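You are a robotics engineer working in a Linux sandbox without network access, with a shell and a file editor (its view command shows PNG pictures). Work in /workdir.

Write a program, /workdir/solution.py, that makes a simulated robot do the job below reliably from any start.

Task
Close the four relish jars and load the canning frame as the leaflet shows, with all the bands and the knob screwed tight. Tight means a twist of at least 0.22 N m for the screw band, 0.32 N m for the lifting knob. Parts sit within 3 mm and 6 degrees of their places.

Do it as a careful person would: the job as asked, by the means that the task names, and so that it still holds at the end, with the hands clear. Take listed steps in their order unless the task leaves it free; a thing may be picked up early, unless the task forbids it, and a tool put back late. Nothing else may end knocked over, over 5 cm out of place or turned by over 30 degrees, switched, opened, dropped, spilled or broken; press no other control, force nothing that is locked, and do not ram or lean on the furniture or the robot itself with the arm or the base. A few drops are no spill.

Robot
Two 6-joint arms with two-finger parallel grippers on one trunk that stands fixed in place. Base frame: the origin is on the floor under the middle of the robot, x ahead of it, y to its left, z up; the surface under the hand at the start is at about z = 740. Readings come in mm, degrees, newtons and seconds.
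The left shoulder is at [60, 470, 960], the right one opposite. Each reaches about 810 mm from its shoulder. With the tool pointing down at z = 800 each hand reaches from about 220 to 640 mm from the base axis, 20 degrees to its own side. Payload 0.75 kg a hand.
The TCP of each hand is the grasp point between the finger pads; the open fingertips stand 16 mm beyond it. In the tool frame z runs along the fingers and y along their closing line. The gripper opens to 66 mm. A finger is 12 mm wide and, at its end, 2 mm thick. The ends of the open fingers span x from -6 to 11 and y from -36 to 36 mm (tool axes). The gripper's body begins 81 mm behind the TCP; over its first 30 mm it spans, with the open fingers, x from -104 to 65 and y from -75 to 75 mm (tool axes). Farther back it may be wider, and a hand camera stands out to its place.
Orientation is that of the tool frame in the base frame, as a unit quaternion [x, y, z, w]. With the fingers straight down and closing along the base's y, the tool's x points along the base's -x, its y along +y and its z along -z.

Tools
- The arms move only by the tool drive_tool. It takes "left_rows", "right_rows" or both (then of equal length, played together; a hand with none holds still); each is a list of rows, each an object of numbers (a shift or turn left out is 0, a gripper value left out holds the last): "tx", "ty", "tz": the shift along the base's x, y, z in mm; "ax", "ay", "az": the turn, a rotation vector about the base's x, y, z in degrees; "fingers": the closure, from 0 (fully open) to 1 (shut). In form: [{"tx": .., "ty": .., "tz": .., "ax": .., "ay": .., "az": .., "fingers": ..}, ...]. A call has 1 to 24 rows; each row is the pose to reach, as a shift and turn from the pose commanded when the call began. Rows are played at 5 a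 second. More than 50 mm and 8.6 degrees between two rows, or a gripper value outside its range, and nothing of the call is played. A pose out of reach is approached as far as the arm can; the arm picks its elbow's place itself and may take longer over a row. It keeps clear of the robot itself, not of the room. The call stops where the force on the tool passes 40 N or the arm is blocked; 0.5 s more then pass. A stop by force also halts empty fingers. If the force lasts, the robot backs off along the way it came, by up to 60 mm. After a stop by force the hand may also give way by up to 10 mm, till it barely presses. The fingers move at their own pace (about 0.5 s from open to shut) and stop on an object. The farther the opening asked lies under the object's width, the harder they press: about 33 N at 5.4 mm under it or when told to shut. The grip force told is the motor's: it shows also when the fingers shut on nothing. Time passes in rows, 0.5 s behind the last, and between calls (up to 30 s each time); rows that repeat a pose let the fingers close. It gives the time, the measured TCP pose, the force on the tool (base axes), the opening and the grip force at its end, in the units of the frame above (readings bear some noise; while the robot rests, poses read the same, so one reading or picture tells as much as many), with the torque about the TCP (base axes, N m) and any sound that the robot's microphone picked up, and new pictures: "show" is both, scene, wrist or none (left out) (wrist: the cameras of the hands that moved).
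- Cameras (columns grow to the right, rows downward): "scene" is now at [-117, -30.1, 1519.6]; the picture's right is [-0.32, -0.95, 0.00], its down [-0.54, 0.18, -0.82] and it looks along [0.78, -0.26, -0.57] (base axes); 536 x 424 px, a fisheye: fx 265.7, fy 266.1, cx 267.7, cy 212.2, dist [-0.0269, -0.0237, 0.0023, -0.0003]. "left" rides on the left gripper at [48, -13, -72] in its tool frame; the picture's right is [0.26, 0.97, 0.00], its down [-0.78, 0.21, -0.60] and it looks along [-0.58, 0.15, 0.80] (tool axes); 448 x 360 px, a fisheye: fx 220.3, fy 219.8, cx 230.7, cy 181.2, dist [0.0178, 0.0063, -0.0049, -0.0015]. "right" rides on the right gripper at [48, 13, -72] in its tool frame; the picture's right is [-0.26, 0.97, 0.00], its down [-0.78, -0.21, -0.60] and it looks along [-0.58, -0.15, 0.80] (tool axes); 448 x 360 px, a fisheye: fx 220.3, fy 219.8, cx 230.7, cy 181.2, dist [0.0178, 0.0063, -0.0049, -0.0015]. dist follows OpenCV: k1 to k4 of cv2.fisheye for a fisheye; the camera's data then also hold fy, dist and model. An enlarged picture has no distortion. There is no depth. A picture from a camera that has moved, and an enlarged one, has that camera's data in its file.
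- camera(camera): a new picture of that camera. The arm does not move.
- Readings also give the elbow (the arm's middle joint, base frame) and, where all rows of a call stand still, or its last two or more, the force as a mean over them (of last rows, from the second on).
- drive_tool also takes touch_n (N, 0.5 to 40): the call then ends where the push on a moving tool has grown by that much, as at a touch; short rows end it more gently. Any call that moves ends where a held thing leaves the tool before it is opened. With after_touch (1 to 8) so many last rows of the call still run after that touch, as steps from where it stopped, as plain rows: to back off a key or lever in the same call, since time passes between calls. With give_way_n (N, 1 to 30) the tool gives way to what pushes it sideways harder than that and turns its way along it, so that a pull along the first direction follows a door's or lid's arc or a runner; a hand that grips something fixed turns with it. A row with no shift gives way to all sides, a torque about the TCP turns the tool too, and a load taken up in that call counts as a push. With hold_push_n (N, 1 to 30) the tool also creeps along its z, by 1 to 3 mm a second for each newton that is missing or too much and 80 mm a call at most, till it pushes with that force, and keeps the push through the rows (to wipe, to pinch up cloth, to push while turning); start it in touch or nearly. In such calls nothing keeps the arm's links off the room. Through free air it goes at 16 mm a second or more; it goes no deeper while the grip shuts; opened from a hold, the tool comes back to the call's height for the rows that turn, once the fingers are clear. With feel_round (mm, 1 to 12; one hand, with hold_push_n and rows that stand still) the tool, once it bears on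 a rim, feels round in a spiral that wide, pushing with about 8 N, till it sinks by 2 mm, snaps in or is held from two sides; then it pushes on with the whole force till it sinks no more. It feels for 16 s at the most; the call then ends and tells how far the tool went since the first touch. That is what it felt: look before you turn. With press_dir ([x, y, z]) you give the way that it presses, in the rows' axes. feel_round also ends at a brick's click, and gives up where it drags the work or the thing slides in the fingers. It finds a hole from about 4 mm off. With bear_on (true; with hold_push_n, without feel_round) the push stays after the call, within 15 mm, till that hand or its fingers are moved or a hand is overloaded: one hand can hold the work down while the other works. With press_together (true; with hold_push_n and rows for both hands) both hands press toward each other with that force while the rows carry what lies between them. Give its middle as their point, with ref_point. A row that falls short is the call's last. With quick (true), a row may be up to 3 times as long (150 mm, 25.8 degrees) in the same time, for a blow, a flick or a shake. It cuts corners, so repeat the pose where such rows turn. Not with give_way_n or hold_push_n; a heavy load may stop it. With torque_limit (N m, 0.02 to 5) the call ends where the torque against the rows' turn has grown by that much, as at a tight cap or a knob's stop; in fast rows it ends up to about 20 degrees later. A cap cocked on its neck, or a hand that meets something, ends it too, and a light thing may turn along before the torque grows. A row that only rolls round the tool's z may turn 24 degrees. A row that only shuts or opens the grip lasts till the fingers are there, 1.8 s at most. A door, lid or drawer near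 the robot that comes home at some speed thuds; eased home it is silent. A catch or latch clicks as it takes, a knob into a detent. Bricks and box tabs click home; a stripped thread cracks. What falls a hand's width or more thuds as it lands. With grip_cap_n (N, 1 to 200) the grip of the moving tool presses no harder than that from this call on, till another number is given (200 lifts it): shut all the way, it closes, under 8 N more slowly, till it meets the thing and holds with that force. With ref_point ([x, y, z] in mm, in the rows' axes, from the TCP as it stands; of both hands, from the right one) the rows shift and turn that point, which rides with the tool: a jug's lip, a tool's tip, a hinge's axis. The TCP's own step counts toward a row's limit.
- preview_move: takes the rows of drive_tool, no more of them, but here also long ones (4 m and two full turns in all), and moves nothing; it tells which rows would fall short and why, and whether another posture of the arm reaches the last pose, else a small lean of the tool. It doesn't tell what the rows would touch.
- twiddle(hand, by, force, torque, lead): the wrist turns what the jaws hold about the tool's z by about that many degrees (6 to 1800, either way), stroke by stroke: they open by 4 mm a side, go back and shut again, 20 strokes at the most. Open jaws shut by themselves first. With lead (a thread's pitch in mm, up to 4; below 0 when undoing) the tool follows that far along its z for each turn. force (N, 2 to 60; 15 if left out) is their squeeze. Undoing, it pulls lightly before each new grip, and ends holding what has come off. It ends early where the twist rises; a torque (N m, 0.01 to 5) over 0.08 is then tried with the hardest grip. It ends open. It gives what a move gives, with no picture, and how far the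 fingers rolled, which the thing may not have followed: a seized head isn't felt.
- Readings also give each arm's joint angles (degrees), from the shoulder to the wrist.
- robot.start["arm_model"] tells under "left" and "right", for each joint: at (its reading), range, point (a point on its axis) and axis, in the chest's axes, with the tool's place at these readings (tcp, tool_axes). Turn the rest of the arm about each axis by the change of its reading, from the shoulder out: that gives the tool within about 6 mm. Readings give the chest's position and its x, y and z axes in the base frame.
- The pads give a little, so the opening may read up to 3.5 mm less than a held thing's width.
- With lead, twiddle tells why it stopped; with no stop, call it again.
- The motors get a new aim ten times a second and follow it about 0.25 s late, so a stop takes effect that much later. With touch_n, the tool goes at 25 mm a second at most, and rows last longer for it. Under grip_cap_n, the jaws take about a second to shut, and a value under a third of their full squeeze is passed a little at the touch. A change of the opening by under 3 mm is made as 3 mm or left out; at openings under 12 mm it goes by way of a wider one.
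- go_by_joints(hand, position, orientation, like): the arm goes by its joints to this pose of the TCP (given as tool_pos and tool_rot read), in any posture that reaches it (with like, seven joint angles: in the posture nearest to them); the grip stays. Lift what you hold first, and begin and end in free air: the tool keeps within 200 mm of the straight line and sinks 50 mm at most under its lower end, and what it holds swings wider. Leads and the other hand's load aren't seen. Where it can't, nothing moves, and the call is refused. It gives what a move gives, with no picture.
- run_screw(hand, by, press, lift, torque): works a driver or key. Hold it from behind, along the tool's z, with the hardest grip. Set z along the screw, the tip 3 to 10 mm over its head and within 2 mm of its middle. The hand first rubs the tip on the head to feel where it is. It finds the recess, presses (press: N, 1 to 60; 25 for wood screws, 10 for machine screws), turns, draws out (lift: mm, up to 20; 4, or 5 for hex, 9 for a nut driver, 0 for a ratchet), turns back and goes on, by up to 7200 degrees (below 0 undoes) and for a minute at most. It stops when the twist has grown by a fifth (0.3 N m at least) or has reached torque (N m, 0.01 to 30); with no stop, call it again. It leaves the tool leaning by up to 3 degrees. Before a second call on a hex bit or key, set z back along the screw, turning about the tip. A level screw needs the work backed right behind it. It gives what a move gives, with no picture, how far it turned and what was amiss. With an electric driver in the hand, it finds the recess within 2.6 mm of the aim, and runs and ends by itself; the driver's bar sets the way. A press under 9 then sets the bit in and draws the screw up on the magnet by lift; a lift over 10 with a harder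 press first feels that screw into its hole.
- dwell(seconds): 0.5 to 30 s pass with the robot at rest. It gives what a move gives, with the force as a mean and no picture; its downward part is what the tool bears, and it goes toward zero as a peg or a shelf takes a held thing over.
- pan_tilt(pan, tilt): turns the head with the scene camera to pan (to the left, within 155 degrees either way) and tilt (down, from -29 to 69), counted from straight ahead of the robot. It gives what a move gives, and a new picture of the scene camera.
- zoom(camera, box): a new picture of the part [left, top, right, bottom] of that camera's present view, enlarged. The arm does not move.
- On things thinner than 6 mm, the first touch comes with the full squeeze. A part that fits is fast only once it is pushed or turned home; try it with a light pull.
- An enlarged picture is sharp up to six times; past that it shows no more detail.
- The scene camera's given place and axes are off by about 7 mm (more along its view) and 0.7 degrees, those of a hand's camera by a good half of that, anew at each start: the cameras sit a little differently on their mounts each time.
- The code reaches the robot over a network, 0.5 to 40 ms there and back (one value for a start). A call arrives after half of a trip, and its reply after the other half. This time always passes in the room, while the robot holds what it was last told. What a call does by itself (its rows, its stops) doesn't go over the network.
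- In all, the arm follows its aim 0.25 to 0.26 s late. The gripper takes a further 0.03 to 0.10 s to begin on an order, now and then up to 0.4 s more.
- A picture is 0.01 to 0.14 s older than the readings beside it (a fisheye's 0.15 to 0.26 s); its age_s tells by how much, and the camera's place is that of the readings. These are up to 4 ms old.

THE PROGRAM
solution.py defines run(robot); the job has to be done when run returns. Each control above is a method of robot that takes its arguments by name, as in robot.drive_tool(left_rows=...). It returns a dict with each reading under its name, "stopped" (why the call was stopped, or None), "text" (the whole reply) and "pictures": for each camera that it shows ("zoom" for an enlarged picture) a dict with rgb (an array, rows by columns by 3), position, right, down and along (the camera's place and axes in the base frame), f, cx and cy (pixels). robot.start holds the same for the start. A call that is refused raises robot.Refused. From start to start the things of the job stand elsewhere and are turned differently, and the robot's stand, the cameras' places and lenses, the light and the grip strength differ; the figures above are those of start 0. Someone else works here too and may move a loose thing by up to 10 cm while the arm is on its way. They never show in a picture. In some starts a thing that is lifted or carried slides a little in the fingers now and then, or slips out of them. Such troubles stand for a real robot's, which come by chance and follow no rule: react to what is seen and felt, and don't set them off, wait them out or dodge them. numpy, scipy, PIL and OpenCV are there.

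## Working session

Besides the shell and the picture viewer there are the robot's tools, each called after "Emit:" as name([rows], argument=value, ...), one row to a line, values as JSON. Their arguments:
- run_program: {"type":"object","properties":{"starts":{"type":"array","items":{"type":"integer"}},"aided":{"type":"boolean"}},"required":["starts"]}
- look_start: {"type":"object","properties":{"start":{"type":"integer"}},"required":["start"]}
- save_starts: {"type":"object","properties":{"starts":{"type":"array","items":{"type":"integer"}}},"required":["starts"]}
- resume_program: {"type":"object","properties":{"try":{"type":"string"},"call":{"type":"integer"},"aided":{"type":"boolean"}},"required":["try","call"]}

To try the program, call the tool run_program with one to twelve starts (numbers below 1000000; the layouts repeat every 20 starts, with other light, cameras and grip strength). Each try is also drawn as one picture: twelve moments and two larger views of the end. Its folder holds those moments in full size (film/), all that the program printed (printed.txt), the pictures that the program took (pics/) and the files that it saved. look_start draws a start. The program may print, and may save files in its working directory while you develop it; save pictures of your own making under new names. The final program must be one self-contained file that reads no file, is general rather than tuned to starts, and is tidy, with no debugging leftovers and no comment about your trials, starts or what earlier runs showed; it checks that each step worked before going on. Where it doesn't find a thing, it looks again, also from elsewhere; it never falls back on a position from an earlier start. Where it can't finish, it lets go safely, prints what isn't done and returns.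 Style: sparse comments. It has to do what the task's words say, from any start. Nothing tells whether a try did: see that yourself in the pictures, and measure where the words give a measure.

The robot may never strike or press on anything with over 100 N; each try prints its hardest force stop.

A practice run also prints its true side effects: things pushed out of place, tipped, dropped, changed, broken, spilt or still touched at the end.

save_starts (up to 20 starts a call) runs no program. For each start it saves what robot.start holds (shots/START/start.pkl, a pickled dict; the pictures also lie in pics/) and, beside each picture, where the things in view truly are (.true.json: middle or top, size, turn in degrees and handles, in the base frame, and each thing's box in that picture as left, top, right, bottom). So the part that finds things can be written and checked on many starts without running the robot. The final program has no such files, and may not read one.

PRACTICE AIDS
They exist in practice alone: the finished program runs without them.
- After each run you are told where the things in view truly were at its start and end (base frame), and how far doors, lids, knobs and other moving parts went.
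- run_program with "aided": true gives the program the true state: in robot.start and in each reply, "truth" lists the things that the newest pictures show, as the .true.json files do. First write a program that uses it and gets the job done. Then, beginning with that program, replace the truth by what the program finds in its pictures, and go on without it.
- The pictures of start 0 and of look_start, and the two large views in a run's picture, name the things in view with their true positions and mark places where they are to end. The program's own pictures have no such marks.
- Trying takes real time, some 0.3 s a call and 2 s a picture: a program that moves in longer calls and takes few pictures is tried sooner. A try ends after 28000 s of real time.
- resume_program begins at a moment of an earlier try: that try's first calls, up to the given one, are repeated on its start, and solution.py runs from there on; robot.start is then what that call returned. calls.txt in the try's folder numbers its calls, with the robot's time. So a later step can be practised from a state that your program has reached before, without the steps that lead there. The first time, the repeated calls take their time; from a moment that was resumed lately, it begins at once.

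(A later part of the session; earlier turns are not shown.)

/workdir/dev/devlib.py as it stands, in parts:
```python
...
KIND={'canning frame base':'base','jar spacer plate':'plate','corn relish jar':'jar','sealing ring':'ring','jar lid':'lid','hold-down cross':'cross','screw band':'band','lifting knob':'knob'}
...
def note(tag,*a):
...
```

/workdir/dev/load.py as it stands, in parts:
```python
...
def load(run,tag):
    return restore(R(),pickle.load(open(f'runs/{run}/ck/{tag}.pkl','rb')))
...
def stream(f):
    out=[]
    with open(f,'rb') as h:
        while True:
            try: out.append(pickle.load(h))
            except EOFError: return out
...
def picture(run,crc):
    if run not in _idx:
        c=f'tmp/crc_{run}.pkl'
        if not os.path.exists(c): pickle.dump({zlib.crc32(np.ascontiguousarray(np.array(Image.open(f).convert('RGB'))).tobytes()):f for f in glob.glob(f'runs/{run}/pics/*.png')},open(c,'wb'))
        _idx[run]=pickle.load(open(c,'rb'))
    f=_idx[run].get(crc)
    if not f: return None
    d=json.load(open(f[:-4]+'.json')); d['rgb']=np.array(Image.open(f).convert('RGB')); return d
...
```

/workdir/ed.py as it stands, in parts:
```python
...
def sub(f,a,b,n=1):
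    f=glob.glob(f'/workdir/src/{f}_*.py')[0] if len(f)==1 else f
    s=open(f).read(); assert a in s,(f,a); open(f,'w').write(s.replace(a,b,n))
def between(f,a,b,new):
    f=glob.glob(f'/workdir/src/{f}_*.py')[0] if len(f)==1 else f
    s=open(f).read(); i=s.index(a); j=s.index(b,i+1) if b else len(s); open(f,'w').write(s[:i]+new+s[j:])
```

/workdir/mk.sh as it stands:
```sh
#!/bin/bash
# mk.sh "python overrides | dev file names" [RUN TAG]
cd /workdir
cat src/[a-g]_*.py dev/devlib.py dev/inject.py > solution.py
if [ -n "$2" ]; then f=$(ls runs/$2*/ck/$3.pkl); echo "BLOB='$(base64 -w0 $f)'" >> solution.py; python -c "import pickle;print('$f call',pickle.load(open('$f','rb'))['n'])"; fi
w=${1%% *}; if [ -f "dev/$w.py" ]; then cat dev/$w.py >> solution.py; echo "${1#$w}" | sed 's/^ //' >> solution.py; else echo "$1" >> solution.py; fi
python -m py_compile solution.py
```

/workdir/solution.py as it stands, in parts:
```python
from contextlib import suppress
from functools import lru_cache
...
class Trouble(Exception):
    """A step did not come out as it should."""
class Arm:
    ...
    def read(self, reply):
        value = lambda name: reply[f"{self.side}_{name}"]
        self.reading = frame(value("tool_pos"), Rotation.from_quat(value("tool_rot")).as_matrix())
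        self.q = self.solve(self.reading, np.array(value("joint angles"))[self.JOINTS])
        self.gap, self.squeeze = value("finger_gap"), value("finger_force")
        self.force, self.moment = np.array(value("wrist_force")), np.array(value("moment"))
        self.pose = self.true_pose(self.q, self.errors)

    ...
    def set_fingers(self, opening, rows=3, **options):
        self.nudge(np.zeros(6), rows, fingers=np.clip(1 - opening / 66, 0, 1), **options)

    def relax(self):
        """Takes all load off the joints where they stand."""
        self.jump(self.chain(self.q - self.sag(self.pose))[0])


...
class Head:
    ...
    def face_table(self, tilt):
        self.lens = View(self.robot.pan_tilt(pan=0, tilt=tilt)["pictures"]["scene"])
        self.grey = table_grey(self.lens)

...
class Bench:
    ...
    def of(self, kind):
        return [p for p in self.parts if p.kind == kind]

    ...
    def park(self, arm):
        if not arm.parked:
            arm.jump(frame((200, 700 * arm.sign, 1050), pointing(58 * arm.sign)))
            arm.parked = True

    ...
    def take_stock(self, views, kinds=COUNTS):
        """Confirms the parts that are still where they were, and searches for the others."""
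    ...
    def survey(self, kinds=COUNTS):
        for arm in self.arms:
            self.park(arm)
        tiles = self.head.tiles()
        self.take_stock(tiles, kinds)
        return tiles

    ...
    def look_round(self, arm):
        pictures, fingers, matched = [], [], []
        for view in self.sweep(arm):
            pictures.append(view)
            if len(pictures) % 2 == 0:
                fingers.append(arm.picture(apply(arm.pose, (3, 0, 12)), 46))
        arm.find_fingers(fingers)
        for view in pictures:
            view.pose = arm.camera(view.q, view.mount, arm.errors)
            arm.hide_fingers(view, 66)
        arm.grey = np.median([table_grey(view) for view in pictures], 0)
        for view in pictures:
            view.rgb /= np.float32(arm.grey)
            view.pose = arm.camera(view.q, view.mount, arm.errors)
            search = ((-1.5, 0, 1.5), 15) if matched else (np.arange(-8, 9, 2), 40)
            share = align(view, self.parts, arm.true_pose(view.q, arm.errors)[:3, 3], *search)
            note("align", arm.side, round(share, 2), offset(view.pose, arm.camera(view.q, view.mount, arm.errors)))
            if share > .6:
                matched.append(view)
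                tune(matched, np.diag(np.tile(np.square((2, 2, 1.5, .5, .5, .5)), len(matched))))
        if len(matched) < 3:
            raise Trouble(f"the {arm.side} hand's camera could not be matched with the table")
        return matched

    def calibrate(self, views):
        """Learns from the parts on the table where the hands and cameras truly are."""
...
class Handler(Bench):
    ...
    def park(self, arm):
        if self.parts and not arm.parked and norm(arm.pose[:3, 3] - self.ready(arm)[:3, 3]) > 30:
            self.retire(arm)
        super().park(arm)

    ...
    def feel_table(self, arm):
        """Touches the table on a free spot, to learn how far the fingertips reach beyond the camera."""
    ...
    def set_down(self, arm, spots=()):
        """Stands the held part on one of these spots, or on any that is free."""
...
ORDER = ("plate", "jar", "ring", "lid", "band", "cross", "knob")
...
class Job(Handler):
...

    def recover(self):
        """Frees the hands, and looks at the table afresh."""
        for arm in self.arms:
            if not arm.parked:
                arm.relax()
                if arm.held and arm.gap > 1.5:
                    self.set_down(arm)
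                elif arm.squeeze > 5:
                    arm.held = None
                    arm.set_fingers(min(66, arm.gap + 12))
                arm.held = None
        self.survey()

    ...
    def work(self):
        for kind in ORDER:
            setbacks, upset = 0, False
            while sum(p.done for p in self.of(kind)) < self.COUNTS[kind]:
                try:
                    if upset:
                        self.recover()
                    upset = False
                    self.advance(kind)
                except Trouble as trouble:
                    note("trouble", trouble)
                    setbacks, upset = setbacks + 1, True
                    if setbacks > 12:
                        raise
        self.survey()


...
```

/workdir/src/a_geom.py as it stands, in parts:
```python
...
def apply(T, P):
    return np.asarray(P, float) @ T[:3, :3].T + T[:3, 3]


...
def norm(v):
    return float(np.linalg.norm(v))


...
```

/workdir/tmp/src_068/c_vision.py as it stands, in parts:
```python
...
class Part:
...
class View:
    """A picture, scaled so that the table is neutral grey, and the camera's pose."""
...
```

```bash
cd /workdir && cat src/d_arm.py dev/devlib.py dev/inject.py dev/d1.py
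```

```text
# ---------------------------------------------------------------- the arms

class Trouble(Exception):
    """A step did not come out as it should."""


class Arm:
    """One arm: its true kinematics, and moves that allow for sag and friction in the joints."""
    JOINTS = [0, 1, 3, 4, 5, 6]
    FRICTION = np.array([.14, 1.15, .35, .15, .2, .2])
    STIFFNESS = np.array([40, 55, 55, 6, 12, 6])
    FINGERTIPS = frame((0, 0, 16))
    FINGER = np.array([(-2.8, -.7, 16.8), (9.3, -.7, 16.8), (9.3, 1.2, 16.8), (-2.8, 1.2, 16.8),
                       (-28, 2, -55), (29, 2, -45), (26, 24, -45), (-28, 26, -55)])

    def __init__(self, robot, side):
        self.robot, self.side = robot, side
        self.sign = 1 if side == "left" else -1
        model, chest = robot.start["arm_model"][side], np.array(robot.start["chest position"])
        self.q_model = np.array(model["at"])[self.JOINTS]
        self.pivots = np.array(model["point"])[self.JOINTS] + chest
        self.axes = unit(np.array(model["axis"])[self.JOINTS])
        self.tool = frame(model["tcp"] + chest, Rotation.from_matrix(np.array(model["tool_axes"]).T).as_matrix())
        self.shoulder = chest + (60, 470 * self.sign, 0)
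        self.errors = np.zeros(15)
        self.read(robot.start)
        self.command, self.sense = self.reading, np.zeros(6)
        self.lens = View(robot.start["pictures"][side])
        self.mount = inv(self.reading) @ self.lens.pose
        self.grey, self.held, self.grip, self.parked = None, None, None, False
        self.expected, self.spread = np.zeros(15), np.r_[[2.5] * 6, 3, 3, 2, 4, 4, 4, .45, .45, .45]

    def chain(self, q):
        """The tool's pose at these joint angles, and its change per degree of each."""
        T, axes, points = np.eye(4), [], []
        for turn, axis, point in zip(q - self.q_model, self.axes, self.pivots):
            turn = rot(axis * turn)
            axes.append(T[:3, :3] @ axis), points.append(apply(T, point))
            T = T @ frame(point - turn @ point, turn)
        T = T @ self.tool
        return T, np.c_[np.radians(np.cross(axes, T[:3, 3] - points)), axes].T

    def solve(self, T, q):
        for _ in range(40):
            now, slope = self.chain(q)
            miss = offset(T, now)
            if np.abs(miss).max() < 2e-3:
                return q
            step = np.linalg.solve(slope.T @ slope + 1e-4 * np.eye(6), slope.T @ miss)
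            q = q + step * min(1, 12 / np.abs(step).max())
        raise Trouble("a pose is out of reach")

    def read(self, reply):
        value = lambda name: reply[f"{self.side}_{name}"]
        self.reading = frame(value("tool_pos"), Rotation.from_quat(value("tool_rot")).as_matrix())
        self.q = self.solve(self.reading, np.array(value("joint angles"))[self.JOINTS])
        self.gap, self.squeeze = value("finger_gap"), value("finger_force")
        self.force, self.moment = np.array(value("wrist_force")), np.array(value("moment"))
        self.pose = self.true_pose(self.q, self.errors)

    def true_pose(self, q, errors):
        return frame(errors[6:9]) @ self.chain(q + errors[:6])[0]

    def camera(self, q, mount, errors):
        slip = nudged(self.FINGERTIPS, errors[9:]) @ inv(self.FINGERTIPS)
        return self.true_pose(q, errors) @ slip @ mount

    def picture(self, point=None, radius=0.0):
        """The hand camera's whole view, or an enlargement of what lies round a point."""
        if point is None:
            picture = self.robot.camera(camera=self.side)["pictures"][self.side]
        else:
            self.lens.pose = self.camera(self.q, self.mount, self.errors)
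            picture = self.robot.zoom(camera=self.side, box=self.lens.box(point, radius))["pictures"]["zoom"]
        view = View(picture, self.grey)
        view.owner, view.q, view.mount = self, self.q, inv(self.reading) @ view.pose
        view.pose = self.camera(view.q, view.mount, self.errors)
        return view

    def hide_fingers(self, view, gap):
        hand = self.true_pose(view.q, self.errors)
        for side in (1, -1):
            view.hide(apply(hand, (self.FINGER + (0, gap / 2, 0)) * (1, side, 1)))
        return view

    def find_fingers(self, views):
        """Learns how the camera sits on the hand from where the open fingers show."""
        for view in views:
            view.rgb = view.rgb.mean(2, keepdims=True).repeat(3, 2) / np.float32(np.percentile(view.rgb, 75))
            view.pose = inv(self.FINGERTIPS) @ view.mount
        fingers = Part("fingers", np.eye(4), finger_shape(66))
        for half, step, width in ((15, 1.5, 5), (3, .75, 2.5)):
            shifts = np.vstack([square_grid(half, step) + z * UP for z in np.arange(-half, half + .1, step)])
            scores = sum(Outline(view, fingers).scores(shifts, width) for view in views)
            fingers.pose = frame(fingers.at + shifts[scores.argmax()])
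        outlines, _ = fit(views, {fingers: (np.eye(4), (5, 5, 5, .05, .05, .05))}, spans=(5, 4, 3, 3, 2, 2))
        note("fingers", -fingers.at, [round(o.support(), 2) for o in outlines])
        if outlines and max(o.support() for o in outlines) > .45:
            self.errors[9:12] = self.expected[9:12] = -fingers.at
            self.spread[9:12] = .4, .4, .5

    def joints_for(self, T, near):
        return self.solve(frame(-self.errors[6:9]) @ T, near + self.errors[:6]) - self.errors[:6]

    @property
    def tip(self):
        """The point that fine moves steer: the underside of what is held, or else between the fingertips."""
        return apply(self.grip, (0, 0, 29 * (self.held.kind == "plate"))) if self.held else self.FINGERTIPS[:3, 3]

    @property
    def at(self):
        return apply(self.pose, self.tip)

    def points(self, opening=None):
        hand = hand_points(round(self.gap if opening is None else opening))
        return np.vstack([hand, apply(self.grip, BULKS[self.held.kind].points)]) if self.held else hand

    @property
    def q_command(self):
        return self.solve(self.command, self.q)

    def sag(self, T):
        return np.array([0, .0028 * norm((T[:3, 3] - self.shoulder)[:2]), .4, 0, 0, 0])

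    def call(self, name, **arguments):
        try:
            reply = getattr(self.robot, name)(**arguments)
        except self.robot.Refused as refusal:
            raise Trouble(str(refusal))
        self.read(reply)
        return reply

    def jump(self, T):
        """Goes by the joints through free air; this also tells the commanded pose exactly."""
        self.call("go_by_joints", hand=self.side, position=T[:3, 3].tolist(),
                  orientation=Rotation.from_matrix(T[:3, :3]).as_quat().tolist())
        self.command, self.sense = T, np.zeros(6)

    def drive(self, commands, fingers=None, **options):
        """Plays commanded poses, one a row."""
        poses = []
        for T in commands:
            last = poses[-1] if poses else self.command
            rolls_only = norm((inv(last) @ T - np.eye(4))[:3, 2:]) < 1e-4
            poses += line(last, T, 48, 23.5 if rolls_only else 8.4)
        for first in range(0, len(poses), 24):
            rows = [dict(zip(("tx", "ty", "tz", "ax", "ay", "az"), offset(T, self.command).tolist()))
                    for T in poses[first:first + 24]]
            if fingers is not None:
                rows[0]["fingers"] = float(fingers)
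            reply = self.call("drive_tool", **{f"{self.side}_rows": rows}, **options)
            if reply["stopped"] or "out of reach" in reply["text"]:
                self.command, self.sense = self.reading, np.zeros(6)
                raise Trouble(reply["stopped"] or "a pose is out of reach")
            self.command = poses[first:first + 24][-1]
        return reply

    def follow(self, path, rest=1, **options):
        """Leads the true tool along these poses, each joint being pulled just past its friction."""
        q, commands = self.q, []
        for T in path:
            q, before = self.joints_for(T, q), q
            self.sense = np.where(np.abs(q - before) > .02, np.sign(q - before), self.sense)
            commands.append(self.chain(q - self.sag(T) + self.FRICTION * self.sense)[0])
        return self.drive(commands + commands[-1:] * rest, **options)

    def angles(self, T):
        """The elbow-up posture for a pose: bearing, upper arm, elbow and the three wrist angles; and the stretch."""
        wrist = apply(T, (0, 0, -200)) - self.shoulder
        stretch, rise = norm(wrist), np.arctan2(norm(wrist[:2]), wrist[2])
        upper, fore = (np.arccos(np.clip((stretch ** 2 + a * a - b * b) / (2 * stretch * a), -1, 1))
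                       for a, b in ((305.8, 300), (300, 305.8)))
        M = pointing(bearing(wrist), 180 - np.degrees(rise + fore)).T @ T[:3, :3]
        swing = np.arctan2(M[1, 2], M[0, 2])
        spin = np.arctan2(M[2, 1], -M[2, 0])
        bent = np.degrees([rise - upper, upper + fore, swing, np.arccos(np.clip(M[2, 2], -1, 1)), spin])
        return np.r_[bearing(wrist), bent], stretch

    def strain(self, T, slack=0):
        """How awkward a pose is; infinite where the arm can't work, or with slack, can't pass."""
        (_, _, _, swing, pitch, spin), stretch = self.angles(T)
        pitch, spin = pitch - self.errors[4], spin + self.sign * self.errors[5]
        if not (230 < stretch < 584 + 11 * slack and abs(swing) < 75 + 35 * slack and 14 - 6 * slack < pitch < 115
                and abs(spin) < 164 + 8 * slack):
            return np.inf
        return (swing / 55) ** 2 + (spin / 150) ** 2 + max(0, 30 - pitch) ** 2 / 150 + max(0, stretch - 560) ** 2 / 400

    def drawn_in(self, T):
        """The pose, moved toward the shoulder as far as is needed to reach it."""
        wrist = apply(T, (0, 0, -200)) - self.shoulder
        excess = norm(wrist[:2]) - np.sqrt(max(590 ** 2 - wrist[2] ** 2, 1))
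        return frame(-max(0, excess) * unit(wrist * (1, 1, 0))) @ T

    def path(self, start, end, pace):
        """A straight line on which a level load stays level; it turns the way round that the wrist allows."""
        turn = frame(R=end[:3, :3] @ start[:3, :3].T)
        tilt = rotvec(rot((0, 0, -yaw_of(turn))) @ turn[:3, :3])
        shift, paths = end[:3, 3] - start[:3, 3], []
        for yaw in yaw_of(turn), yaw_of(turn) - np.copysign(360, yaw_of(turn)):
            n = int(max(1, np.ceil(norm(shift) / pace), np.ceil(np.hypot(yaw, norm(tilt)) / 7.5)))
            turned = lambda t: rot((0, 0, t * yaw)) @ rot(t * tilt) @ start[:3, :3]
            paths.append([self.drawn_in(frame(start[:3, 3] + t * shift, turned(t))) for t in np.arange(1, n + 1) / n])
            if n < 3 or self.passes(paths[-1]):
                return paths[-1]
        return paths[0]

    def passes(self, path):
        return all(self.strain(T, 1) < np.inf for T in path)

    def move(self, T, pace=25.0, **options):
        return self.follow(self.path(self.pose, T, pace), **options)

    def nudge(self, step, rows=1, **options):
        """Turns the joints by this much; those that are not to turn are eased so that they do not creep."""
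        sense = np.sign(step) * (np.abs(step) > .02)
        q = self.q_command + .8 * self.FRICTION * (sense - self.sense)
        self.sense = sense
        return self.drive([self.chain(q + step * k / rows)[0] for k in range(1, rows + 1)], **options)

    def steps_for(self, down, aside):
        """The joint turns for a small move: the whole arm for its height, waist and wrist for its place."""
        slope = self.chain(self.q)[1]
        step = np.linalg.solve(slope.T @ slope + 1e-3 * np.eye(6), slope.T @ [0, 0, -down, 0, 0, 0])
        step[[0, 4]] += np.linalg.solve(slope[:2, [0, 4]], aside[:2])
        return step

    def settle(self, point, within=.4, height=2.0, tries=8):
        """Corrects the place of a tool that is nearly there."""
        for _ in range(tries):
            miss = point - self.at
            if norm(miss[:2]) < within and abs(miss[2]) < height:
                break
            self.nudge(self.steps_for(-.7 * miss[2] * (abs(miss[2]) > height), .8 * miss))
        return norm((point - self.at)[:2])

    def lower(self, point, pace=3.0, press=4.0):
        """Goes down to a point in short corrected steps; tells whether it got there or bears on something."""
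        behind = 0.0
        while self.at[2] > point[2] + .4:
            before, miss = self.at[2], point - self.at
            down = min(max(pace, -miss[2] / 2.5), -miss[2])
            self.nudge(self.steps_for(down, .7 * miss), rows=1 + int(down / 5))
            sunk = before - self.at[2]
            behind = max(0.0, behind + down - 1.5 * sunk)
            if behind > press and self.force[2] > 4.5 or behind > 18:
                return False
        return True

    def load(self, force, gain=.8, roll=0.0, level=0.0):
        """Comes nearer to feeling this force, by giving each joint its share of what is lacking.

        With level, the hand also gives way to tipping moments, so that both fingertips bear alike."""
        lack = self.force - force
        lack *= gain * min(1, 14 / max(norm(lack), 1))
        tipping = (self.moment * 1e3 - np.cross(self.at - self.pose[:3, 3], self.force)) * (1, 1, 0)
        step = self.chain(self.q)[1].T @ np.r_[lack * (.6, .6, 1), level * np.radians(tipping)] / self.STIFFNESS
        self.drive([self.chain(self.q_command + step)[0] @ frame(R=rot((0, 0, roll)))])

    @property
    def twist(self):
        """The torque against a clockwise turn."""
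        return float(-self.moment @ self.reading[:3, 2])

    def bear(self, newtons, tries=8):
        """Presses straight down with this force."""
        for _ in range(tries):
            if abs(self.force[2] - newtons) < 2.5 and norm(self.force[:2]) < 5:
                break
            self.load(newtons * UP)

    def held_down(self):
        """Whether what the fingers hold withstands a light pull."""
        start = self.at[2]
        for _ in range(5):
            self.load(-10 * UP)
            note("pull", self.at[2] - start, self.force)
            if self.at[2] > start + 4.5:
                return False
        return True

    def wiggle(self, radius):
        self.drive([frame(radius * heading(a)) @ self.command for a in range(0, 720, 45)] + [self.command])

    def set_fingers(self, opening, rows=3, **options):
        self.nudge(np.zeros(6), rows, fingers=np.clip(1 - opening / 66, 0, 1), **options)

    def relax(self):
        """Takes all load off the joints where they stand."""
        self.jump(self.chain(self.q - self.sag(self.pose))[0])


import pickle, os, time, base64, traceback, copy
np.set_printoptions(precision=1,suppress=True,linewidth=200)
KIND={'canning frame base':'base','jar spacer plate':'plate','corn relish jar':'jar','sealing ring':'ring','jar lid':'lid','hold-down cross':'cross','screw band':'band','lifting knob':'knob'}
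class Spy:
    def __init__(s,r): s.r=r; s.n=0; s.start=r.start; s.Refused=r.Refused; s.last=r.start; s.truth=r.start.get('truth'); s.clock=0
    def __getattr__(s,name):
        f=getattr(s.r,name)
        def g(**k):
            rep=f(**k); s.n+=1; s.last=rep; s.clock=rep.get('clock',s.clock)
            if rep.get('truth'): s.truth=rep['truth']
            if rep.get('stopped') or rep.get('sound'): log('STOP',rep.get('stopped'),rep.get('sound'))
            return rep
        return g
G={'troubles':0,'max':3,'stop':None}
class Halt(Exception): pass
def log(*a):
    with open('log.txt','a') as f: print(f'[{G["spy"].n}]',*[round(x,2) if isinstance(x,float) else x for x in a],file=f)
def tr(kind,at):
    c=[t for t in G['spy'].truth or [] if KIND.get(t['name'])==kind]
    return min(c,key=lambda t:norm(t['centre'][:2]-at[:2])) if c else None
def err(p):
    t=tr(p.kind,p.at)
    if not t or norm(t['centre'][:2]-p.at[:2])>45+90*(p.kind=='base'): return ''
    return f"err {apply(p.pose,(0,0,p.shape.height/2))-t['centre']} tilt {tilt_of(p.pose):.0f}/{t['tilt']}"+(f" yaw {wrap(yaw_of(p.pose)-t['yaw']-45*(p.kind=='cross'),90):.1f}" if p.kind in SQUARE else '')
def draw(view,outlines,name):
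    im=np.clip(view.rgb*110,0,255).astype(np.uint8)[...,::-1].copy()
    im[view.clear==0]=im[view.clear==0]//4*3+np.uint8([30,0,30])
    for o in outlines:
        if not len(o) or o.view is not view: continue
        P,uv,n,g=o.project(); _,_,off,cl=o.measure(4)
        for p,f,c in zip(uv,off,cl):
            cv2.circle(im,(int(p[0]*16),int(p[1]*16)),14,(0,255,0) if abs(f)<1.5 and c>.3 else (255,0,255),-1,cv2.LINE_AA,4)
    cv2.putText(im,f'{G["spy"].n} {name}',(4,14),0,.5,(0,255,255),1)
    os.makedirs('dbg',exist_ok=True); cv2.imwrite(f'dbg/{G["spy"].n:04d}_{name}.jpg',im,[cv2.IMWRITE_JPEG_QUALITY,88])
def note(tag,*a):
    if tag in('measure','grip'):
        part,loose,O,views,share=a
        if len(views)>1 or views[0].q is None: return
        draw(views[0],O,f'{tag}_{part.kind}'); h=views[0].owner.held
        log(tag,part.kind,f'{share:.2f}',offset(part.pose,loose[part][0])[[0,1,2,5]],err(part),*(['| held',f'{agreement(O,[h]):.2f}',offset(h.pose,loose[h][0])[:3],err(h)] if h in loose and tag!='grip' else []),*([inv(views[0].owner.pose)[:3]@part.pose[:,3]] if tag=='grip' else []))
    elif tag=='checkpoint':
        checkpoint(G['job'],a[0])
        if a[0]==G['stop']: raise Halt()
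    elif tag=='trouble':
        log('TROUBLE',a[0],[f'{f.name}' for f in traceback.extract_tb(a[0].__traceback__)][2:]); G['troubles']+=1; print(G['spy'].n,'trouble',a[0])
        if G['troubles']>=G['max']: raise Halt()
    else: log(tag,*a)
def checkpoint(b,tag):
    def plain(o): return {k:v for k,v in o.__dict__.items() if k not in('lens','held','robot','shape','on','bulk')}
    ix=lambda p: b.parts.index(p) if p in b.parts else None
    d=dict(arms=[plain(a) for a in b.arms],held=[ix(a.held) for a in b.arms],head=plain(b.head),job={k:v for k,v in b.__dict__.items() if k not in('robot','left','right','arms','head','parts') and not callable(v)},
           parts=[plain(p) for p in b.parts],leaflet=[p.bulk.boxes[-1][:,1] for p in b.of('rails')],on=[ix(p.on) for p in b.parts],n=b.robot.n,lens=[{**o.lens.__dict__,'rgb':None,'clear':None} for o in (b.left,b.right,b.head)])
    os.makedirs('ck',exist_ok=True); pickle.dump(d,open(f'ck/{tag}.pkl','wb')); log('CHECKPOINT',tag,f'clock {b.robot.clock} real {time.time()-G["t0"]:.0f}'); G['last']=tag
    if tag[:4] in('band','cros','knob','end'): log('JUDGE',judge())
def restore(robot,d):
    b=Job.__new__(Job); b.robot=robot; robot.n=d['n']; b.__dict__.update(d['job'])
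    def new(c,x): o=c.__new__(c); o.__dict__.update(x); return o
    b.left,b.right=b.arms=tuple(new(Arm,x) for x in d['arms']); b.head=new(Head,d['head']); b.parts=[new(Part,{**Part(x['kind'],None).__dict__,**x}) for x in d['parts']]
    for e in d.get('leaflet',[]): b.one('rails').bulk=furniture(*e)
    for p,k in zip(b.parts,d['on']): p.on=None if k is None else b.parts[k]
    for o,l in zip((b.left,b.right,b.head),d['lens']): o.robot=robot; o.lens=new(View,l)
    for a,h in zip(b.arms,d['held']): a.held=None if h is None else b.parts[h]
    return b
_call=Arm.call
def traced(s,name,**k):
    rep=_call(s,name,**k); st=[f.name for f in traceback.extract_stack()[:-1]]; st=st[st.index('run')+1:] if 'run' in st else st
    G['pending']=(s,dict(n=s.robot.n,side=s.side,stack=st,clock=rep['clock'],q=s.q,raw=np.array(rep[s.side+'_joint angles'])[s.JOINTS],reading=s.reading,command=s.command,pose=s.pose,at=s.at,force=s.force,moment=s.moment,gap=s.gap,squeeze=s.squeeze,sense=s.sense,held=s.held and s.held.kind,sag=s.sag(s.pose),text=rep['text'].split('\n')[0][:0]+str(rep['stopped'] or rep['text'][-200:]).replace('\n',' ') if rep['stopped'] or 'out of reach' in rep['text'] else ''))
    return rep
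_drive=Arm.drive
def drive(s,*a,**k):
    try: return _drive(s,*a,**k)
    finally:
        if G.get('pending'):
            d=G.pop('pending')[1]; d['qc']=s.q_command
            with open('trace.pkl','ab') as f: pickle.dump(d,f)
            if d['text']: log('TEXT',d['text'])
Arm.call,Arm.drive=traced,drive
BLOB=None
def go(job): job.work()
def run(robot):
    robot=G['spy']=Spy(robot); G['t0']=time.time()
    job=G['job']=restore(robot,pickle.loads(base64.b64decode(BLOB))) if BLOB else Job(robot)
    try:
        if not BLOB:
            job.begin()
            for p in job.parts: log(p.kind,p.at,err(p))
            log('leaflet',job.one('rails').bulk.boxes[-1][:,1]); note('checkpoint','begun')
        go(job)
    except Halt: pass
    except Exception: log(traceback.format_exc()); print(traceback.format_exc()[-300:])
    print('last',G.get('last'),'real',round(time.time()-G['t0'])); checkpoint(job,'end')
def judge():
    T=G['spy'].truth or []; by=lambda k:[t for t in T if KIND.get(t['name'])==k]; c=lambda t:np.array(t['centre'],float); out=[]
    for ref in ('base','plate'):
        if by(ref):
            B=standing(*c(by(ref)[0]),by(ref)[0]['yaw']); rel=[apply(inv(B),c(j)) for j in by('jar')]
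            out.append(f"jars/{ref} "+' '.join(f"{norm(np.abs(r[:2])-41):.1f}" for r in rel if norm(r[:2])<70))
    if by('base'):
        b=by('base')[0]
        for k in ('plate','cross','knob'):
            for t in by(k):
                if norm((c(t)-c(b))[:2])<30: out.append(f"{k} {norm((c(t)-c(b))[:2]):.1f} z{c(t)[2]:.1f} t{t['tilt']} y{wrap(t['yaw']-b['yaw'],90):.0f}")
    for k in ('ring','lid','band'):
        s=[f"{norm((c(t)-c(j))[:2]):.1f}/z{c(t)[2]:.1f}/t{t['tilt']}"+(f"/a{wrap(t['yaw']-j['yaw']):.0f}" if k=='band' else '') for j in by('jar') for t in by(k) if norm((c(t)-c(j))[:2])<20]
        if s: out.append(k+' '+' '.join(s))
    return ' | '.join(out)
import zlib
_vinit=View.__init__
def vinit(s,picture,grey=None): _vinit(s,picture,grey); s.crc=zlib.crc32(np.ascontiguousarray(picture['rgb']).tobytes()); s.grey=grey
View.__init__=vinit
_fit=fit
def fit(views,loose,others=(),spans=(8,6,4,3,2,2)):
    if len(views)==1 and getattr(views[0],'q',None) is not None and all(isinstance(p,Part) and p.kind!='fingers' for p in loose):
        v=views[0]; P=list(loose)+[p for p in others if p not in loose]
        with open('fits.pkl','ab') as f: pickle.dump(dict(n=G['spy'].n,stack=[x.name for x in traceback.extract_stack()[-7:-1]],crc=v.crc,grey=v.grey,pose=v.pose,mask=zlib.compress(v.clear.tobytes()),spans=spans,
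            parts=[(p.kind,p.pose,p.level,P.index(p.on) if p.on in P else None) for p in P],loose=list(loose.values()),held=P.index(v.owner.held) if v.owner.held in P else None,tool=v.owner.pose,gap=v.owner.gap,
            truth=[{k:t[k] for k in('name','centre','yaw','tilt')} for t in G['spy'].truth or [] if t['name'] in KIND]),f)
    return _fit(views,loose,others,spans)
import random
_follow=Arm.follow
def follow(s,path,rest=1,**k):
    st=[f.name for f in traceback.extract_stack()]
    job=G['job']
    if s.held and st[-2] in('travel','draw_near') and 'recover' not in st and G.get('drop',{}).get(s.held.kind,0)>0 and len(path)>3:
        kind=s.held.kind; base=job.one('base'); P=np.array([(T@s.grip)[:3,3] for T in path])
        near=np.abs(apply(inv(base.pose),P)[:,:2]).max(1)<85+min(s.held.bulk.radius,83)
        if 'bring' in st and near[:-1].any():
            rng=G.setdefault('rng',random.Random(int(base.at[0]*100))); i=rng.choice(list(np.flatnonzero(near[:-1]))); G['drop'][kind]-=1
            _follow(s,path[:i+1],0); at=(s.pose@s.grip)[:3,3]
            try: _follow(s,path[i+1:i+2],2,fingers=max(0,1-(s.gap+14)/66))
            except Trouble: pass
            s.gap=0.0; G['dropped']=(kind,at,s.held)
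            log('INJECT',kind,apply(inv(base.pose),at),f'{near.sum()}/{len(path)}')
            raise Trouble('injected drop')
    return _follow(s,path,rest,**k)
Arm.follow=follow
def truth_near(kind,at):
    job=G['job']; B=job.one('base').pose
    return [(apply(inv(B),t['centre']).round().tolist(),t['tilt']) for t in G['spy'].truth or [] if KIND.get(t['name'])==kind and all(norm(t['centre'][:2]-p.at[:2])>16 for p in job.of(kind))]
exec_=None
def go(job):
    G['max']=40; layout=int(job.one('rails').at[1]*10)%2
    plan=G['plan']
    for kind in ('plate','jar'):
        if kind not in plan:
            while sum(p.done for p in job.of(kind))<job.COUNTS[kind]:
                try: job.advance(kind)
                except Trouble as t: note('trouble',t); job.recover()
    for kind in plan:
        G['drop']={kind:4}
        for _ in range(job.COUNTS[kind]+2):
            if not job.loose(kind): break
            if kind in('ring','lid','band'): job.drag=(lambda g:False) if len(job.of('ring'))<4 else job.drag; job.bare_jar=lambda k:random.choice(job.of('jar'))
            try: getattr(job,'place_'+kind)()
            except Trouble as t:
                if 'injected' not in str(t):
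                    note('trouble',t); n=len(job.parts); job.COUNTS={k:len(job.of(k)) for k in Job.COUNTS}; job.recover(); del job.COUNTS; continue
                _,at,part=G['dropped']; job.left.held=None; job.parts.remove(part); job.left.gap=60
                job.left.move(up(job.left.pose,60),15,fingers=0)
                views=job.peer(at*(1,1,0)+(TABLE+35)*UP,130+40*(kind in SQUARE)); views.append(job.left.picture())
                seen=truth_near(kind,at); T=[{k:t[k] for k in('name','centre','yaw','tilt')} for t in G['spy'].truth or [] if t['name'] in KIND]
                log('LANDED',kind,seen)
                with open('hunts.pkl','ab') as f: pickle.dump(dict(n=G['spy'].n,kind=kind,at=at,truth=T,parts=[(p.kind,p.pose,p.level,job.parts.index(p.on) if p.on in job.parts else None) for p in job.parts],views=[dict(crc=v.crc,grey=v.grey,pose=v.pose,mask=zlib.compress(v.clear.tobytes())) for v in views]),f)
```

```bash
cd /workdir && cat ed.py && python - <<'E'
from ed import *
between('g','    def recover(self):',None,'''    def free_hand(self, arm):
        if not arm.parked:
            arm.relax()
            if arm.held and arm.gap > 1.5:
                self.set_down(arm)
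            elif arm.squeeze > 5:
                arm.held = None
                arm.set_fingers(min(66, arm.gap + 12))
            arm.held = None

    def recover(self):
        """Frees the hands, and looks at the table afresh."""
        for arm in self.arms:
            self.free_hand(arm)
        self.survey()

    def get_bearings(self, tilt):
        for arm in self.arms:
            self.park(arm)
        self.parts.clear()
        self.head.face_table(tilt)
        tiles = self.survey(("jar", "band", "knob", "ring", "lid"))
        self.calibrate(tiles)
        self.take_stock(tiles)
        self.calibrate(tiles + self.look_round(self.right) + self.look_round(self.left))
        self.survey()
        for arm in self.arms:
            self.feel_table(arm)

    def begin(self):
        for tilt in 50, 44, 56:
            with suppress(Trouble):
                return self.get_bearings(tilt)
        raise Trouble("the table could not be made out")

    def missing(self):
        """How many parts of each kind are not yet in place, in the leaflet's order."""
        counts = {kind: self.COUNTS[kind] - sum(p.done for p in self.of(kind)) for kind in ORDER}
        return {kind: count for kind, count in counts.items() if count > 0}

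    def advance(self, kind):
        part = next((p for p in self.of(kind) if p.on and not p.done), None)
        if part is None:
            getattr(self, f"place_{kind}")()
        else:
            getattr(self, f"check_{kind}")(part)
            part.done = True
            note("checkpoint", kind + str(sum(p.done for p in self.of(kind))))

    def work(self):
        setbacks, upset = Counter(), False
        while self.missing():
            kind = next(iter(self.missing()))
            try:
                if upset:
                    self.recover()
                upset = False
                self.advance(kind)
            except Trouble as trouble:
                note("trouble", trouble)
                setbacks[kind], upset = setbacks[kind] + 1, True
                if setbacks[kind] > 12:
                    raise

    def finish(self):
        """Lets go of anything that is still held, and takes both hands away."""
        for arm in self.arms:
            with suppress(Trouble):
                self.free_hand(arm)
            with suppress(Trouble):
                self.park(arm)


def run(robot):
    job = Job(robot)
    try:
        job.begin()
        job.work()
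    except Trouble as trouble:
        print(f"Stopped: {trouble}.")
    finally:
        job.finish()
    undone = ", ".join(f"{count} x {kind}" for kind, count in job.missing().items())
    print(f"Not in place or not tight: {undone}." if undone else "The frame is loaded; bands and knob are tight.")
''')
sub('a','from contextlib import suppress','from collections import Counter\nfrom contextlib import suppress')
sub('e','''        pictures, fingers, matched = [], [], []
''','''        pictures, fingers, matched = [], [], []
        arm.grey, arm.errors = None, arm.expected.copy()
''')
E
cat > final.py <<'E'
"""Builds solution.py from src without the development notes."""
import glob,re,ast,sys
text=''.join(open(f).read() for f in sorted(glob.glob('src/[a-g]_*.py')))
lines=text.split('\n'); tree=ast.parse(text); drop=set()
for n in ast.walk(tree):
    if isinstance(n,ast.Expr) and isinstance(n.value,ast.Call) and getattr(n.value.func,'id','')=='note':
        drop|=set(range(n.lineno-1,n.end_lineno))
text='\n'.join(l for k,l in enumerate(lines) if k not in drop)
text=text.replace('except Trouble as trouble:\n                setbacks','except Trouble:\n                setbacks')
text=re.sub(r'\n{2,}(# -{20})',r'\n\n\n\1',text)
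assert 'note(' not in text and 'judge' not in text.replace('judged','')
ast.parse(text); open(sys.argv[1] if len(sys.argv)>1 else 'solution.py','w').write(text)
print(len(text.split('\n')),'lines; longest',max(map(len,text.split('\n'))))
E
python final.py; python -m pyflakes solution.py 2>&1 | head; sed -i 's/^def go(job): job.work()/def go(job): job.work(); job.survey()/' dev/devlib.py; grep -n "def go" dev/devlib.py
```

```text
import glob
def sub(f,a,b,n=1):
    f=glob.glob(f'/workdir/src/{f}_*.py')[0] if len(f)==1 else f
    s=open(f).read(); assert a in s,(f,a); open(f,'w').write(s.replace(a,b,n))
def between(f,a,b,new):
    f=glob.glob(f'/workdir/src/{f}_*.py')[0] if len(f)==1 else f
    s=open(f).read(); i=s.index(a); j=s.index(b,i+1) if b else len(s); open(f,'w').write(s[:i]+new+s[j:])
2155 lines; longest 124
python3.13: No module named pyflakes
81:def go(job): job.work(); job.survey()
```

Emit:
run_program(starts=[41,46])

```text
start 41: the program ran to its end; ended at 2836 s after 2272 calls; force stops 0; side effects: none; picture: runs/073_start41/film.png
truly, at the start (base frame, mm): canning frame base middle [569.0, -65.0, 799.0], turned 173.0 degrees; jar spacer plate middle [606.0, 143.0, 765.0], turned -91.0 degrees; corn relish jar middle [685.0, 301.0, 778.0], turned 83.0 degrees; sealing ring middle [453.0, 145.0, 746.0], turned -110.0 degrees; jar lid middle [406.0, -210.0, 746.0], turned 161.0 degrees; corn relish jar middle [556.0, 288.0, 778.0], turned 78.0 degrees; sealing ring middle [404.0, 22.0, 748.0], turned -88.0 degrees; jar lid middle [602.0, -497.0, 746.0], turned 77.0 degrees; corn relish jar middle [557.0, 378.0, 778.0], turned 162.0 degrees; sealing ring middle [419.0, -42.0, 750.0], turned -90.0 degrees; jar lid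 middle [404.0, -369.0, 746.0], turned -84.0 degrees; corn relish jar middle [461.0, 252.0, 778.0], turned 85.0 degrees; sealing ring middle [426.0, -136.0, 747.0], turned -87.0 degrees; jar lid middle [474.0, -460.0, 746.0], turned -26.0 degrees; hold-down cross middle [628.0, -252.0, 749.0], turned -96.0 degrees; screw band middle [508.0, -225.0, 749.0], turned 78.0 degrees
truly, at the end (base frame, mm): canning frame base middle [502.0, 324.0, 799.0], turned 169.0 degrees; jar spacer plate middle [501.0, 324.0, 771.0], turned -100.0 degrees; corn relish jar middle [550.0, 356.0, 784.0], turned -120.0 degrees; sealing ring middle [469.0, 372.0, 820.0], turned 31.0 degrees; jar lid middle [469.0, 372.0, 822.0], turned -9.0 degrees; corn relish jar middle [453.0, 291.0, 784.0], turned -119.0 degrees; sealing ring middle [534.0, 276.0, 820.0], turned 122.0 degrees; jar lid middle [453.0, 291.0, 822.0], turned -63.0 degrees; corn relish jar middle [534.0, 275.0, 784.0], turned -30.0 degrees; sealing ring middle [550.0, 356.0, 820.0], turned 139.0 degrees; jar lid middle [535.0, 276.0, 822.0], turned 151.0 degrees; corn relish jar middle [469.0, 371.0, 784.0], turned -121.0 degrees; sealing ring middle [453.0, 291.0, 820.0], turned -63.0 degrees; jar lid middle [550.0, 356.0, 822.0], turned -150.0 degrees; hold-down cross middle [502.0, 324.0, 839.0], turned -99.0 degrees; screw band middle [469.0, 371.0, 821.0], turned 160.0 degrees
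The frame is loaded; bands and knob are tight.

start 46: the program ran to its end; ended at 2368 s after 1964 calls; force stops 2, the hardest at 42 N; side effects: none; picture: runs/073_start46/film.png
truly, at the start (base frame, mm): canning frame base middle [555.0, 20.0, 799.0], turned -90.0 degrees; jar spacer plate middle [544.0, 227.0, 765.0], turned 175.0 degrees; corn relish jar middle [636.0, 394.0, 778.0], turned -29.0 degrees; sealing ring middle [390.0, 213.0, 750.0], turned -89.0 degrees; jar lid middle [388.0, -134.0, 746.0], turned -91.0 degrees; corn relish jar middle [477.0, 398.0, 778.0], turned 1.0 degrees; sealing ring middle [375.0, 126.0, 750.0], turned -82.0 degrees; jar lid middle [362.0, -239.0, 746.0], turned -165.0 degrees; corn relish jar middle [411.0, 490.0, 778.0], turned 105.0 degrees; sealing ring middle [373.0, 52.0, 750.0], turned -85.0 degrees; jar lid middle [510.0, -285.0, 746.0], turned -144.0 degrees; corn relish jar middle [393.0, 302.0, 778.0], turned 44.0 degrees; sealing ring middle [370.0, -25.0, 750.0], turned -91.0 degrees; jar lid middle [401.0, -463.0, 746.0], turned -76.0 degrees; hold-down cross middle [575.0, -162.0, 749.0], turned -92.0 degrees; screw band middle [455.0, -115.0, 749.0], turned 90.0 degrees
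truly, at the end (base frame, mm): canning frame base middle [504.0, 343.0, 799.0], turned -95.0 degrees; jar spacer plate middle [503.0, 344.0, 771.0], turned 175.0 degrees; corn relish jar middle [549.0, 380.0, 784.0], turned -153.0 degrees; sealing ring middle [467.0, 388.0, 820.0], turned 117.0 degrees; jar lid middle [467.0, 388.0, 822.0], turned 87.0 degrees; corn relish jar middle [466.0, 388.0, 784.0], turned 140.0 degrees; sealing ring middle [460.0, 306.0, 820.0], turned 13.0 degrees; jar lid middle [460.0, 305.0, 822.0], turned 6.0 degrees; corn relish jar middle [542.0, 299.0, 784.0], turned -152.0 degrees; jar lid middle [549.0, 380.0, 822.0], turned 75.0 degrees; corn relish jar middle [459.0, 305.0, 784.0], turned -154.0 degrees; jar lid middle [542.0, 300.0, 822.0], turned 142.0 degrees; hold-down cross middle [504.0, 343.0, 839.0], turned -96.0 degrees; screw band middle [466.0, 388.0, 821.0], turned 153.0 degrees; screw band middle [459.0, 305.0, 821.0], turned 151.0 degrees; screw band middle [549.0, 380.0, 821.0], turned -9.0 degrees
The frame is loaded; bands and knob are tight.
```

View /workdir/runs/073_start41/film.png

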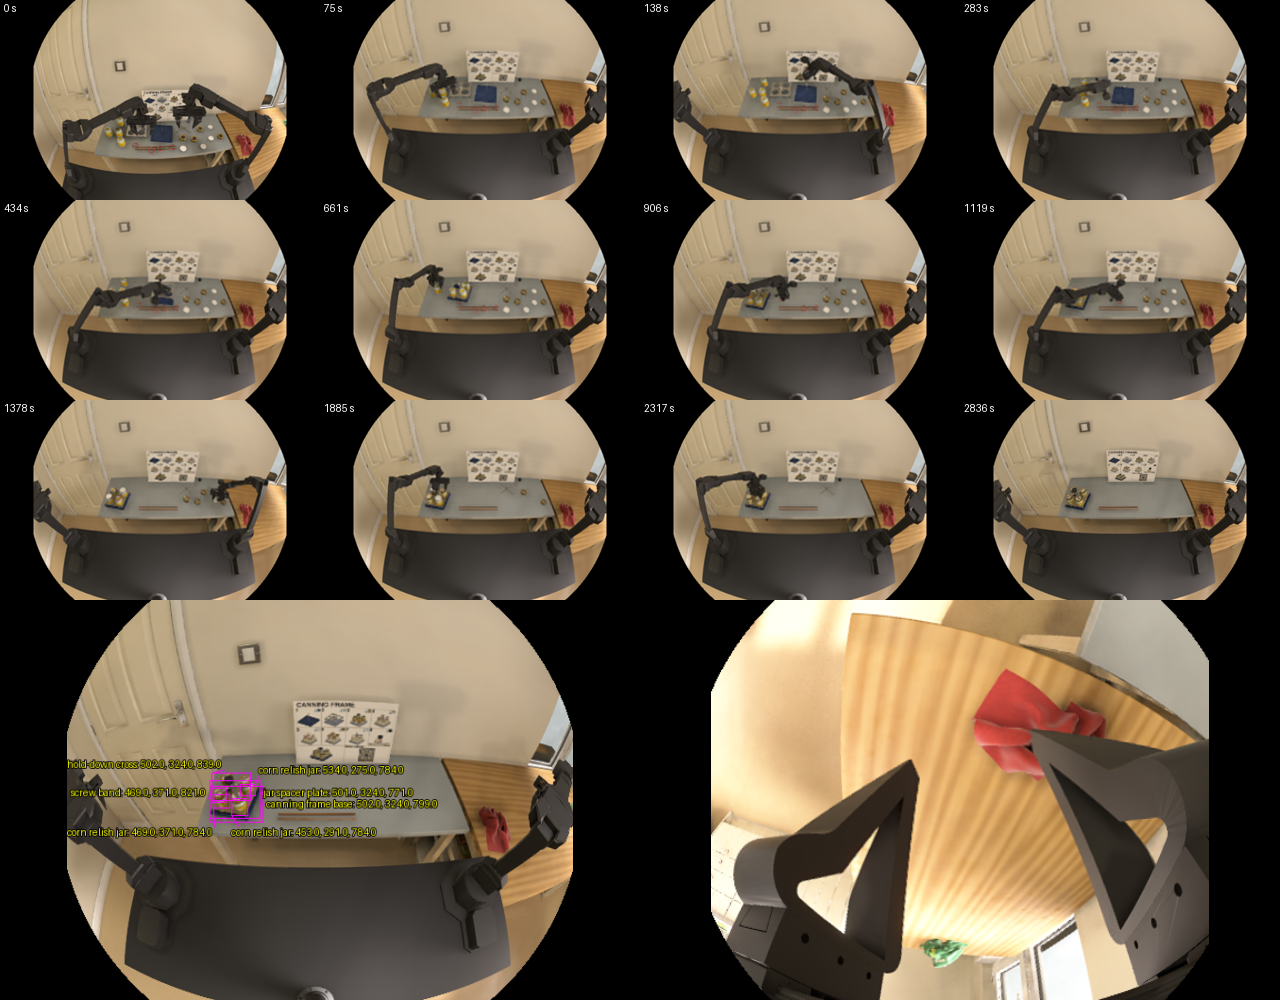

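```bash
cd /workdir && cp solution.py tmp/final_073.py && cp -r src tmp/src_073; ls runs/073_start41 | head; ls runs/073_start41/film | head -20; du -sh runs; df -h . | tail -1; cat dev/load.py
```

```text
calls.txt
film
film.png
pics
printed.txt
solution.py
00_0s.png
01_75s.png
02_138s.png
03_283s.png
04_434s.png
05_661s.png
06_906s.png
07_1119s.png
08_1378s.png
09_1885s.png
10_2317s.png
11_2836s.png
2.8G	runs
/dev/vda        252G  4.3G   77G   6% /
import os,glob,json,pickle,sys,time,traceback
for f in sorted(glob.glob('src/[a-g]_*.py')): exec(open(f).read())
exec(open('dev/devlib.py').read().split('_call=Arm.call')[0])
def note(*a): pass
class R: pass
def load(run,tag):
    return restore(R(),pickle.load(open(f'runs/{run}/ck/{tag}.pkl','rb')))
import zlib
from PIL import Image
def stream(f):
    out=[]
    with open(f,'rb') as h:
        while True:
            try: out.append(pickle.load(h))
            except EOFError: return out
_idx={}
def picture(run,crc):
    if run not in _idx:
        c=f'tmp/crc_{run}.pkl'
        if not os.path.exists(c): pickle.dump({zlib.crc32(np.ascontiguousarray(np.array(Image.open(f).convert('RGB'))).tobytes()):f for f in glob.glob(f'runs/{run}/pics/*.png')},open(c,'wb'))
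        _idx[run]=pickle.load(open(c,'rb'))
    f=_idx[run].get(crc)
    if not f: return None
    d=json.load(open(f[:-4]+'.json')); d['rgb']=np.array(Image.open(f).convert('RGB')); return d
def rebuild(run,r):
    p=picture(run,r['crc'])
    if p is None: return None
    v=View(p,r['grey']); v.pose=r['pose']; v.clear=np.frombuffer(zlib.decompress(r['mask']),np.uint8).reshape(v.clear.shape).copy()
    P=[Part(k,T) for k,T,l,o in r['parts']]
    for p,(k,T,l,o) in zip(P,r['parts']): p.level=l; p.on=None if o is None else P[o]
    return v,P,dict(zip(P,r['loose']))
def true_of(r,p):
    c=[t for t in r['truth'] if KIND.get(t['name'])==p.kind]
    t=min(c,key=lambda t:norm(t['centre'][:2]-p.at[:2])) if c else None
    return t if t and norm(t['centre'][:2]-p.at[:2])<25 else None
```

```bash
cd /workdir && cat > dev/hl.py <<'E'
exec(open('dev/load.py').read())
def hunts():
    out=[]
    for f in sorted(glob.glob('runs/07[014-9]*/hunts.pkl')):
        run=f.split('/')[1]; before={}
        for r in stream(f): r['run']=run; out.append(r)
    return out
def scene(r):
    P=[Part(k,T) for k,T,l,o in r['parts']]
    for p,(k,T,l,o) in zip(P,r['parts']): p.level=l; p.on=None if o is None else P[o]
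    V=[]
    for d in r['views']:
        p=picture(r['run'],d['crc'])
        if p is None: continue
        v=View(p,d['grey']); v.pose=d['pose']; v.clear=np.frombuffer(zlib.decompress(d['mask']),np.uint8).reshape(v.clear.shape).copy(); v.owner=None; V.append(v)
    return P,V
def strays(r,P):
    return [t for t in r['truth'] if KIND.get(t['name'])==r['kind'] and all(norm(np.array(t['centre'])-apply(p.pose,(0,0,p.shape.height/2)))>12 for p in P if p.kind==r['kind'])]
E
cat > tmp/h1.py <<'E'
exec(open('dev/hl.py').read())
for i,r in enumerate(hunts()):
    P,V=scene(r); B=[p for p in P if p.kind=='base'][0].pose
    if r['kind'] in('jar','cross','plate','knob'): print(i,r['run'],r['n'],r['kind'],len(V),'drop',apply(inv(B),r['at']).round(),'->',[(apply(inv(B),t['centre']).round().astype(int).tolist(),t['tilt'],round(norm((np.array(t['centre'])-r['at'])[:2]))) for t in strays(r,P)])
E
python tmp/h1.py
```

```text
0 070_start12 199 jar 4 drop [-47.  67.  52.] -> [([-51, 64, 74], 0, 5)]
1 070_start12 224 jar 4 drop [-43.  42.  54.] -> [([-46, 40, 44], 0, 3), ([5, 74, 74], 0, 58)]
2 070_start12 251 jar 4 drop [-54.  98.  53.] -> [([-58, 125, 28], 90, 28), ([-46, 38, 44], 0, 60), ([3, 74, 74], 0, 62)]
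3 070_start12 276 jar 4 drop [-46.  59.  53.] -> [([-61, 85, 28], 90, 30), ([-213, 125, 28], 90, 180), ([-44, 2, 44], 0, 57), ([79, 138, 28], 90, 148)]
4 070_start17 165 jar 4 drop [-60.  76.  53.] -> [([-58, 67, 74], 0, 10)]
5 070_start17 205 jar 4 drop [-46. 103.  55.] -> [([-9215, -880, -60717], 53, 9222), ([-61, 117, 28], 90, 20)]
6 070_start17 250 jar 4 drop [-109.   19.   54.] -> [([-9248, -395, -60717], 53, 9148), ([-54, 114, 27], 90, 110), ([-8868, 5578, -60703], 14, 10374)]
7 070_start17 296 jar 4 drop [-57.   8.  53.] -> [([-9246, -378, -60717], 53, 9197), ([-51, 4, 74], 0, 7), ([-51, 114, 27], 90, 105), ([-8855, 5594, -60703], 14, 10421)]
8 070_start2 147 jar 4 drop [-44.  77.  54.] -> [([-44, 70, 74], 0, 8)]
9 070_start2 171 jar 4 drop [-46.  68.  54.] -> [([-42, 30, 53], 50, 38), ([-157, 55, 28], 90, 112)]
10 070_start2 210 jar 4 drop [-50.  95.  53.] -> [([-48, 146, 28], 90, 51), ([-43, 27, 54], 40, 68), ([-154, -52, 28], 90, 180)]
11 070_start2 274 jar 4 drop [-24. -91.  53.] -> [([-25, -166, 28], 90, 75), ([10, 115, 27], 90, 208), ([-42, 26, 53], 47, 118), ([-123, -79, 27], 90, 99)]
12 070_start6 171 jar 4 drop [-54. 113.  53.] -> [([-130, 127, 28], 90, 77)]
13 070_start6 194 jar 4 drop [-91.  43.  54.] -> [([-130, 127, 28], 90, 93), ([-178, 63, 28], 90, 90)]
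14 070_start6 238 jar 4 drop [-42.  93.  53.] -> [([-129, 49, 27], 90, 97), ([-51, 78, 74], 0, 18), ([-147, -24, 28], 90, 157)]
15 070_start6 284 jar 4 drop [-42. 104.  53.] -> [([-50, 120, 28], 90, 19), ([-148, 42, 27], 90, 123), ([-81, 45, 74], 0, 71), ([-147, -23, 28], 90, 165)]
28 071_start12 982 knob 4 drop [-40.  13. 126.] -> []
29 071_start12 1036 cross 4 drop [ 50. -61. 139.] -> [([46, -121, 34], 18, 61)]
42 071_start14 990 knob 4 drop [-23.  17. 145.] -> []
43 071_start14 1044 cross 4 drop [  -6. -160.   72.] -> [([-22, -163, 27], 13, 17)]
56 071_start19 939 knob 4 drop [-91.   3.  73.] -> []
57 071_start19 987 cross 4 drop [  70. -161.   64.] -> [([84, -176, 20], 8, 21)]
70 071_start6 1001 knob 4 drop [-72.  16.  98.] -> []
71 071_start6 1058 cross 4 drop [ 71. -84. 108.] -> [([66, -540, 9], 0, 456)]
```

```bash
cd /workdir && ./mk.sh "G['max']=30"
```

```text
(no output)
```

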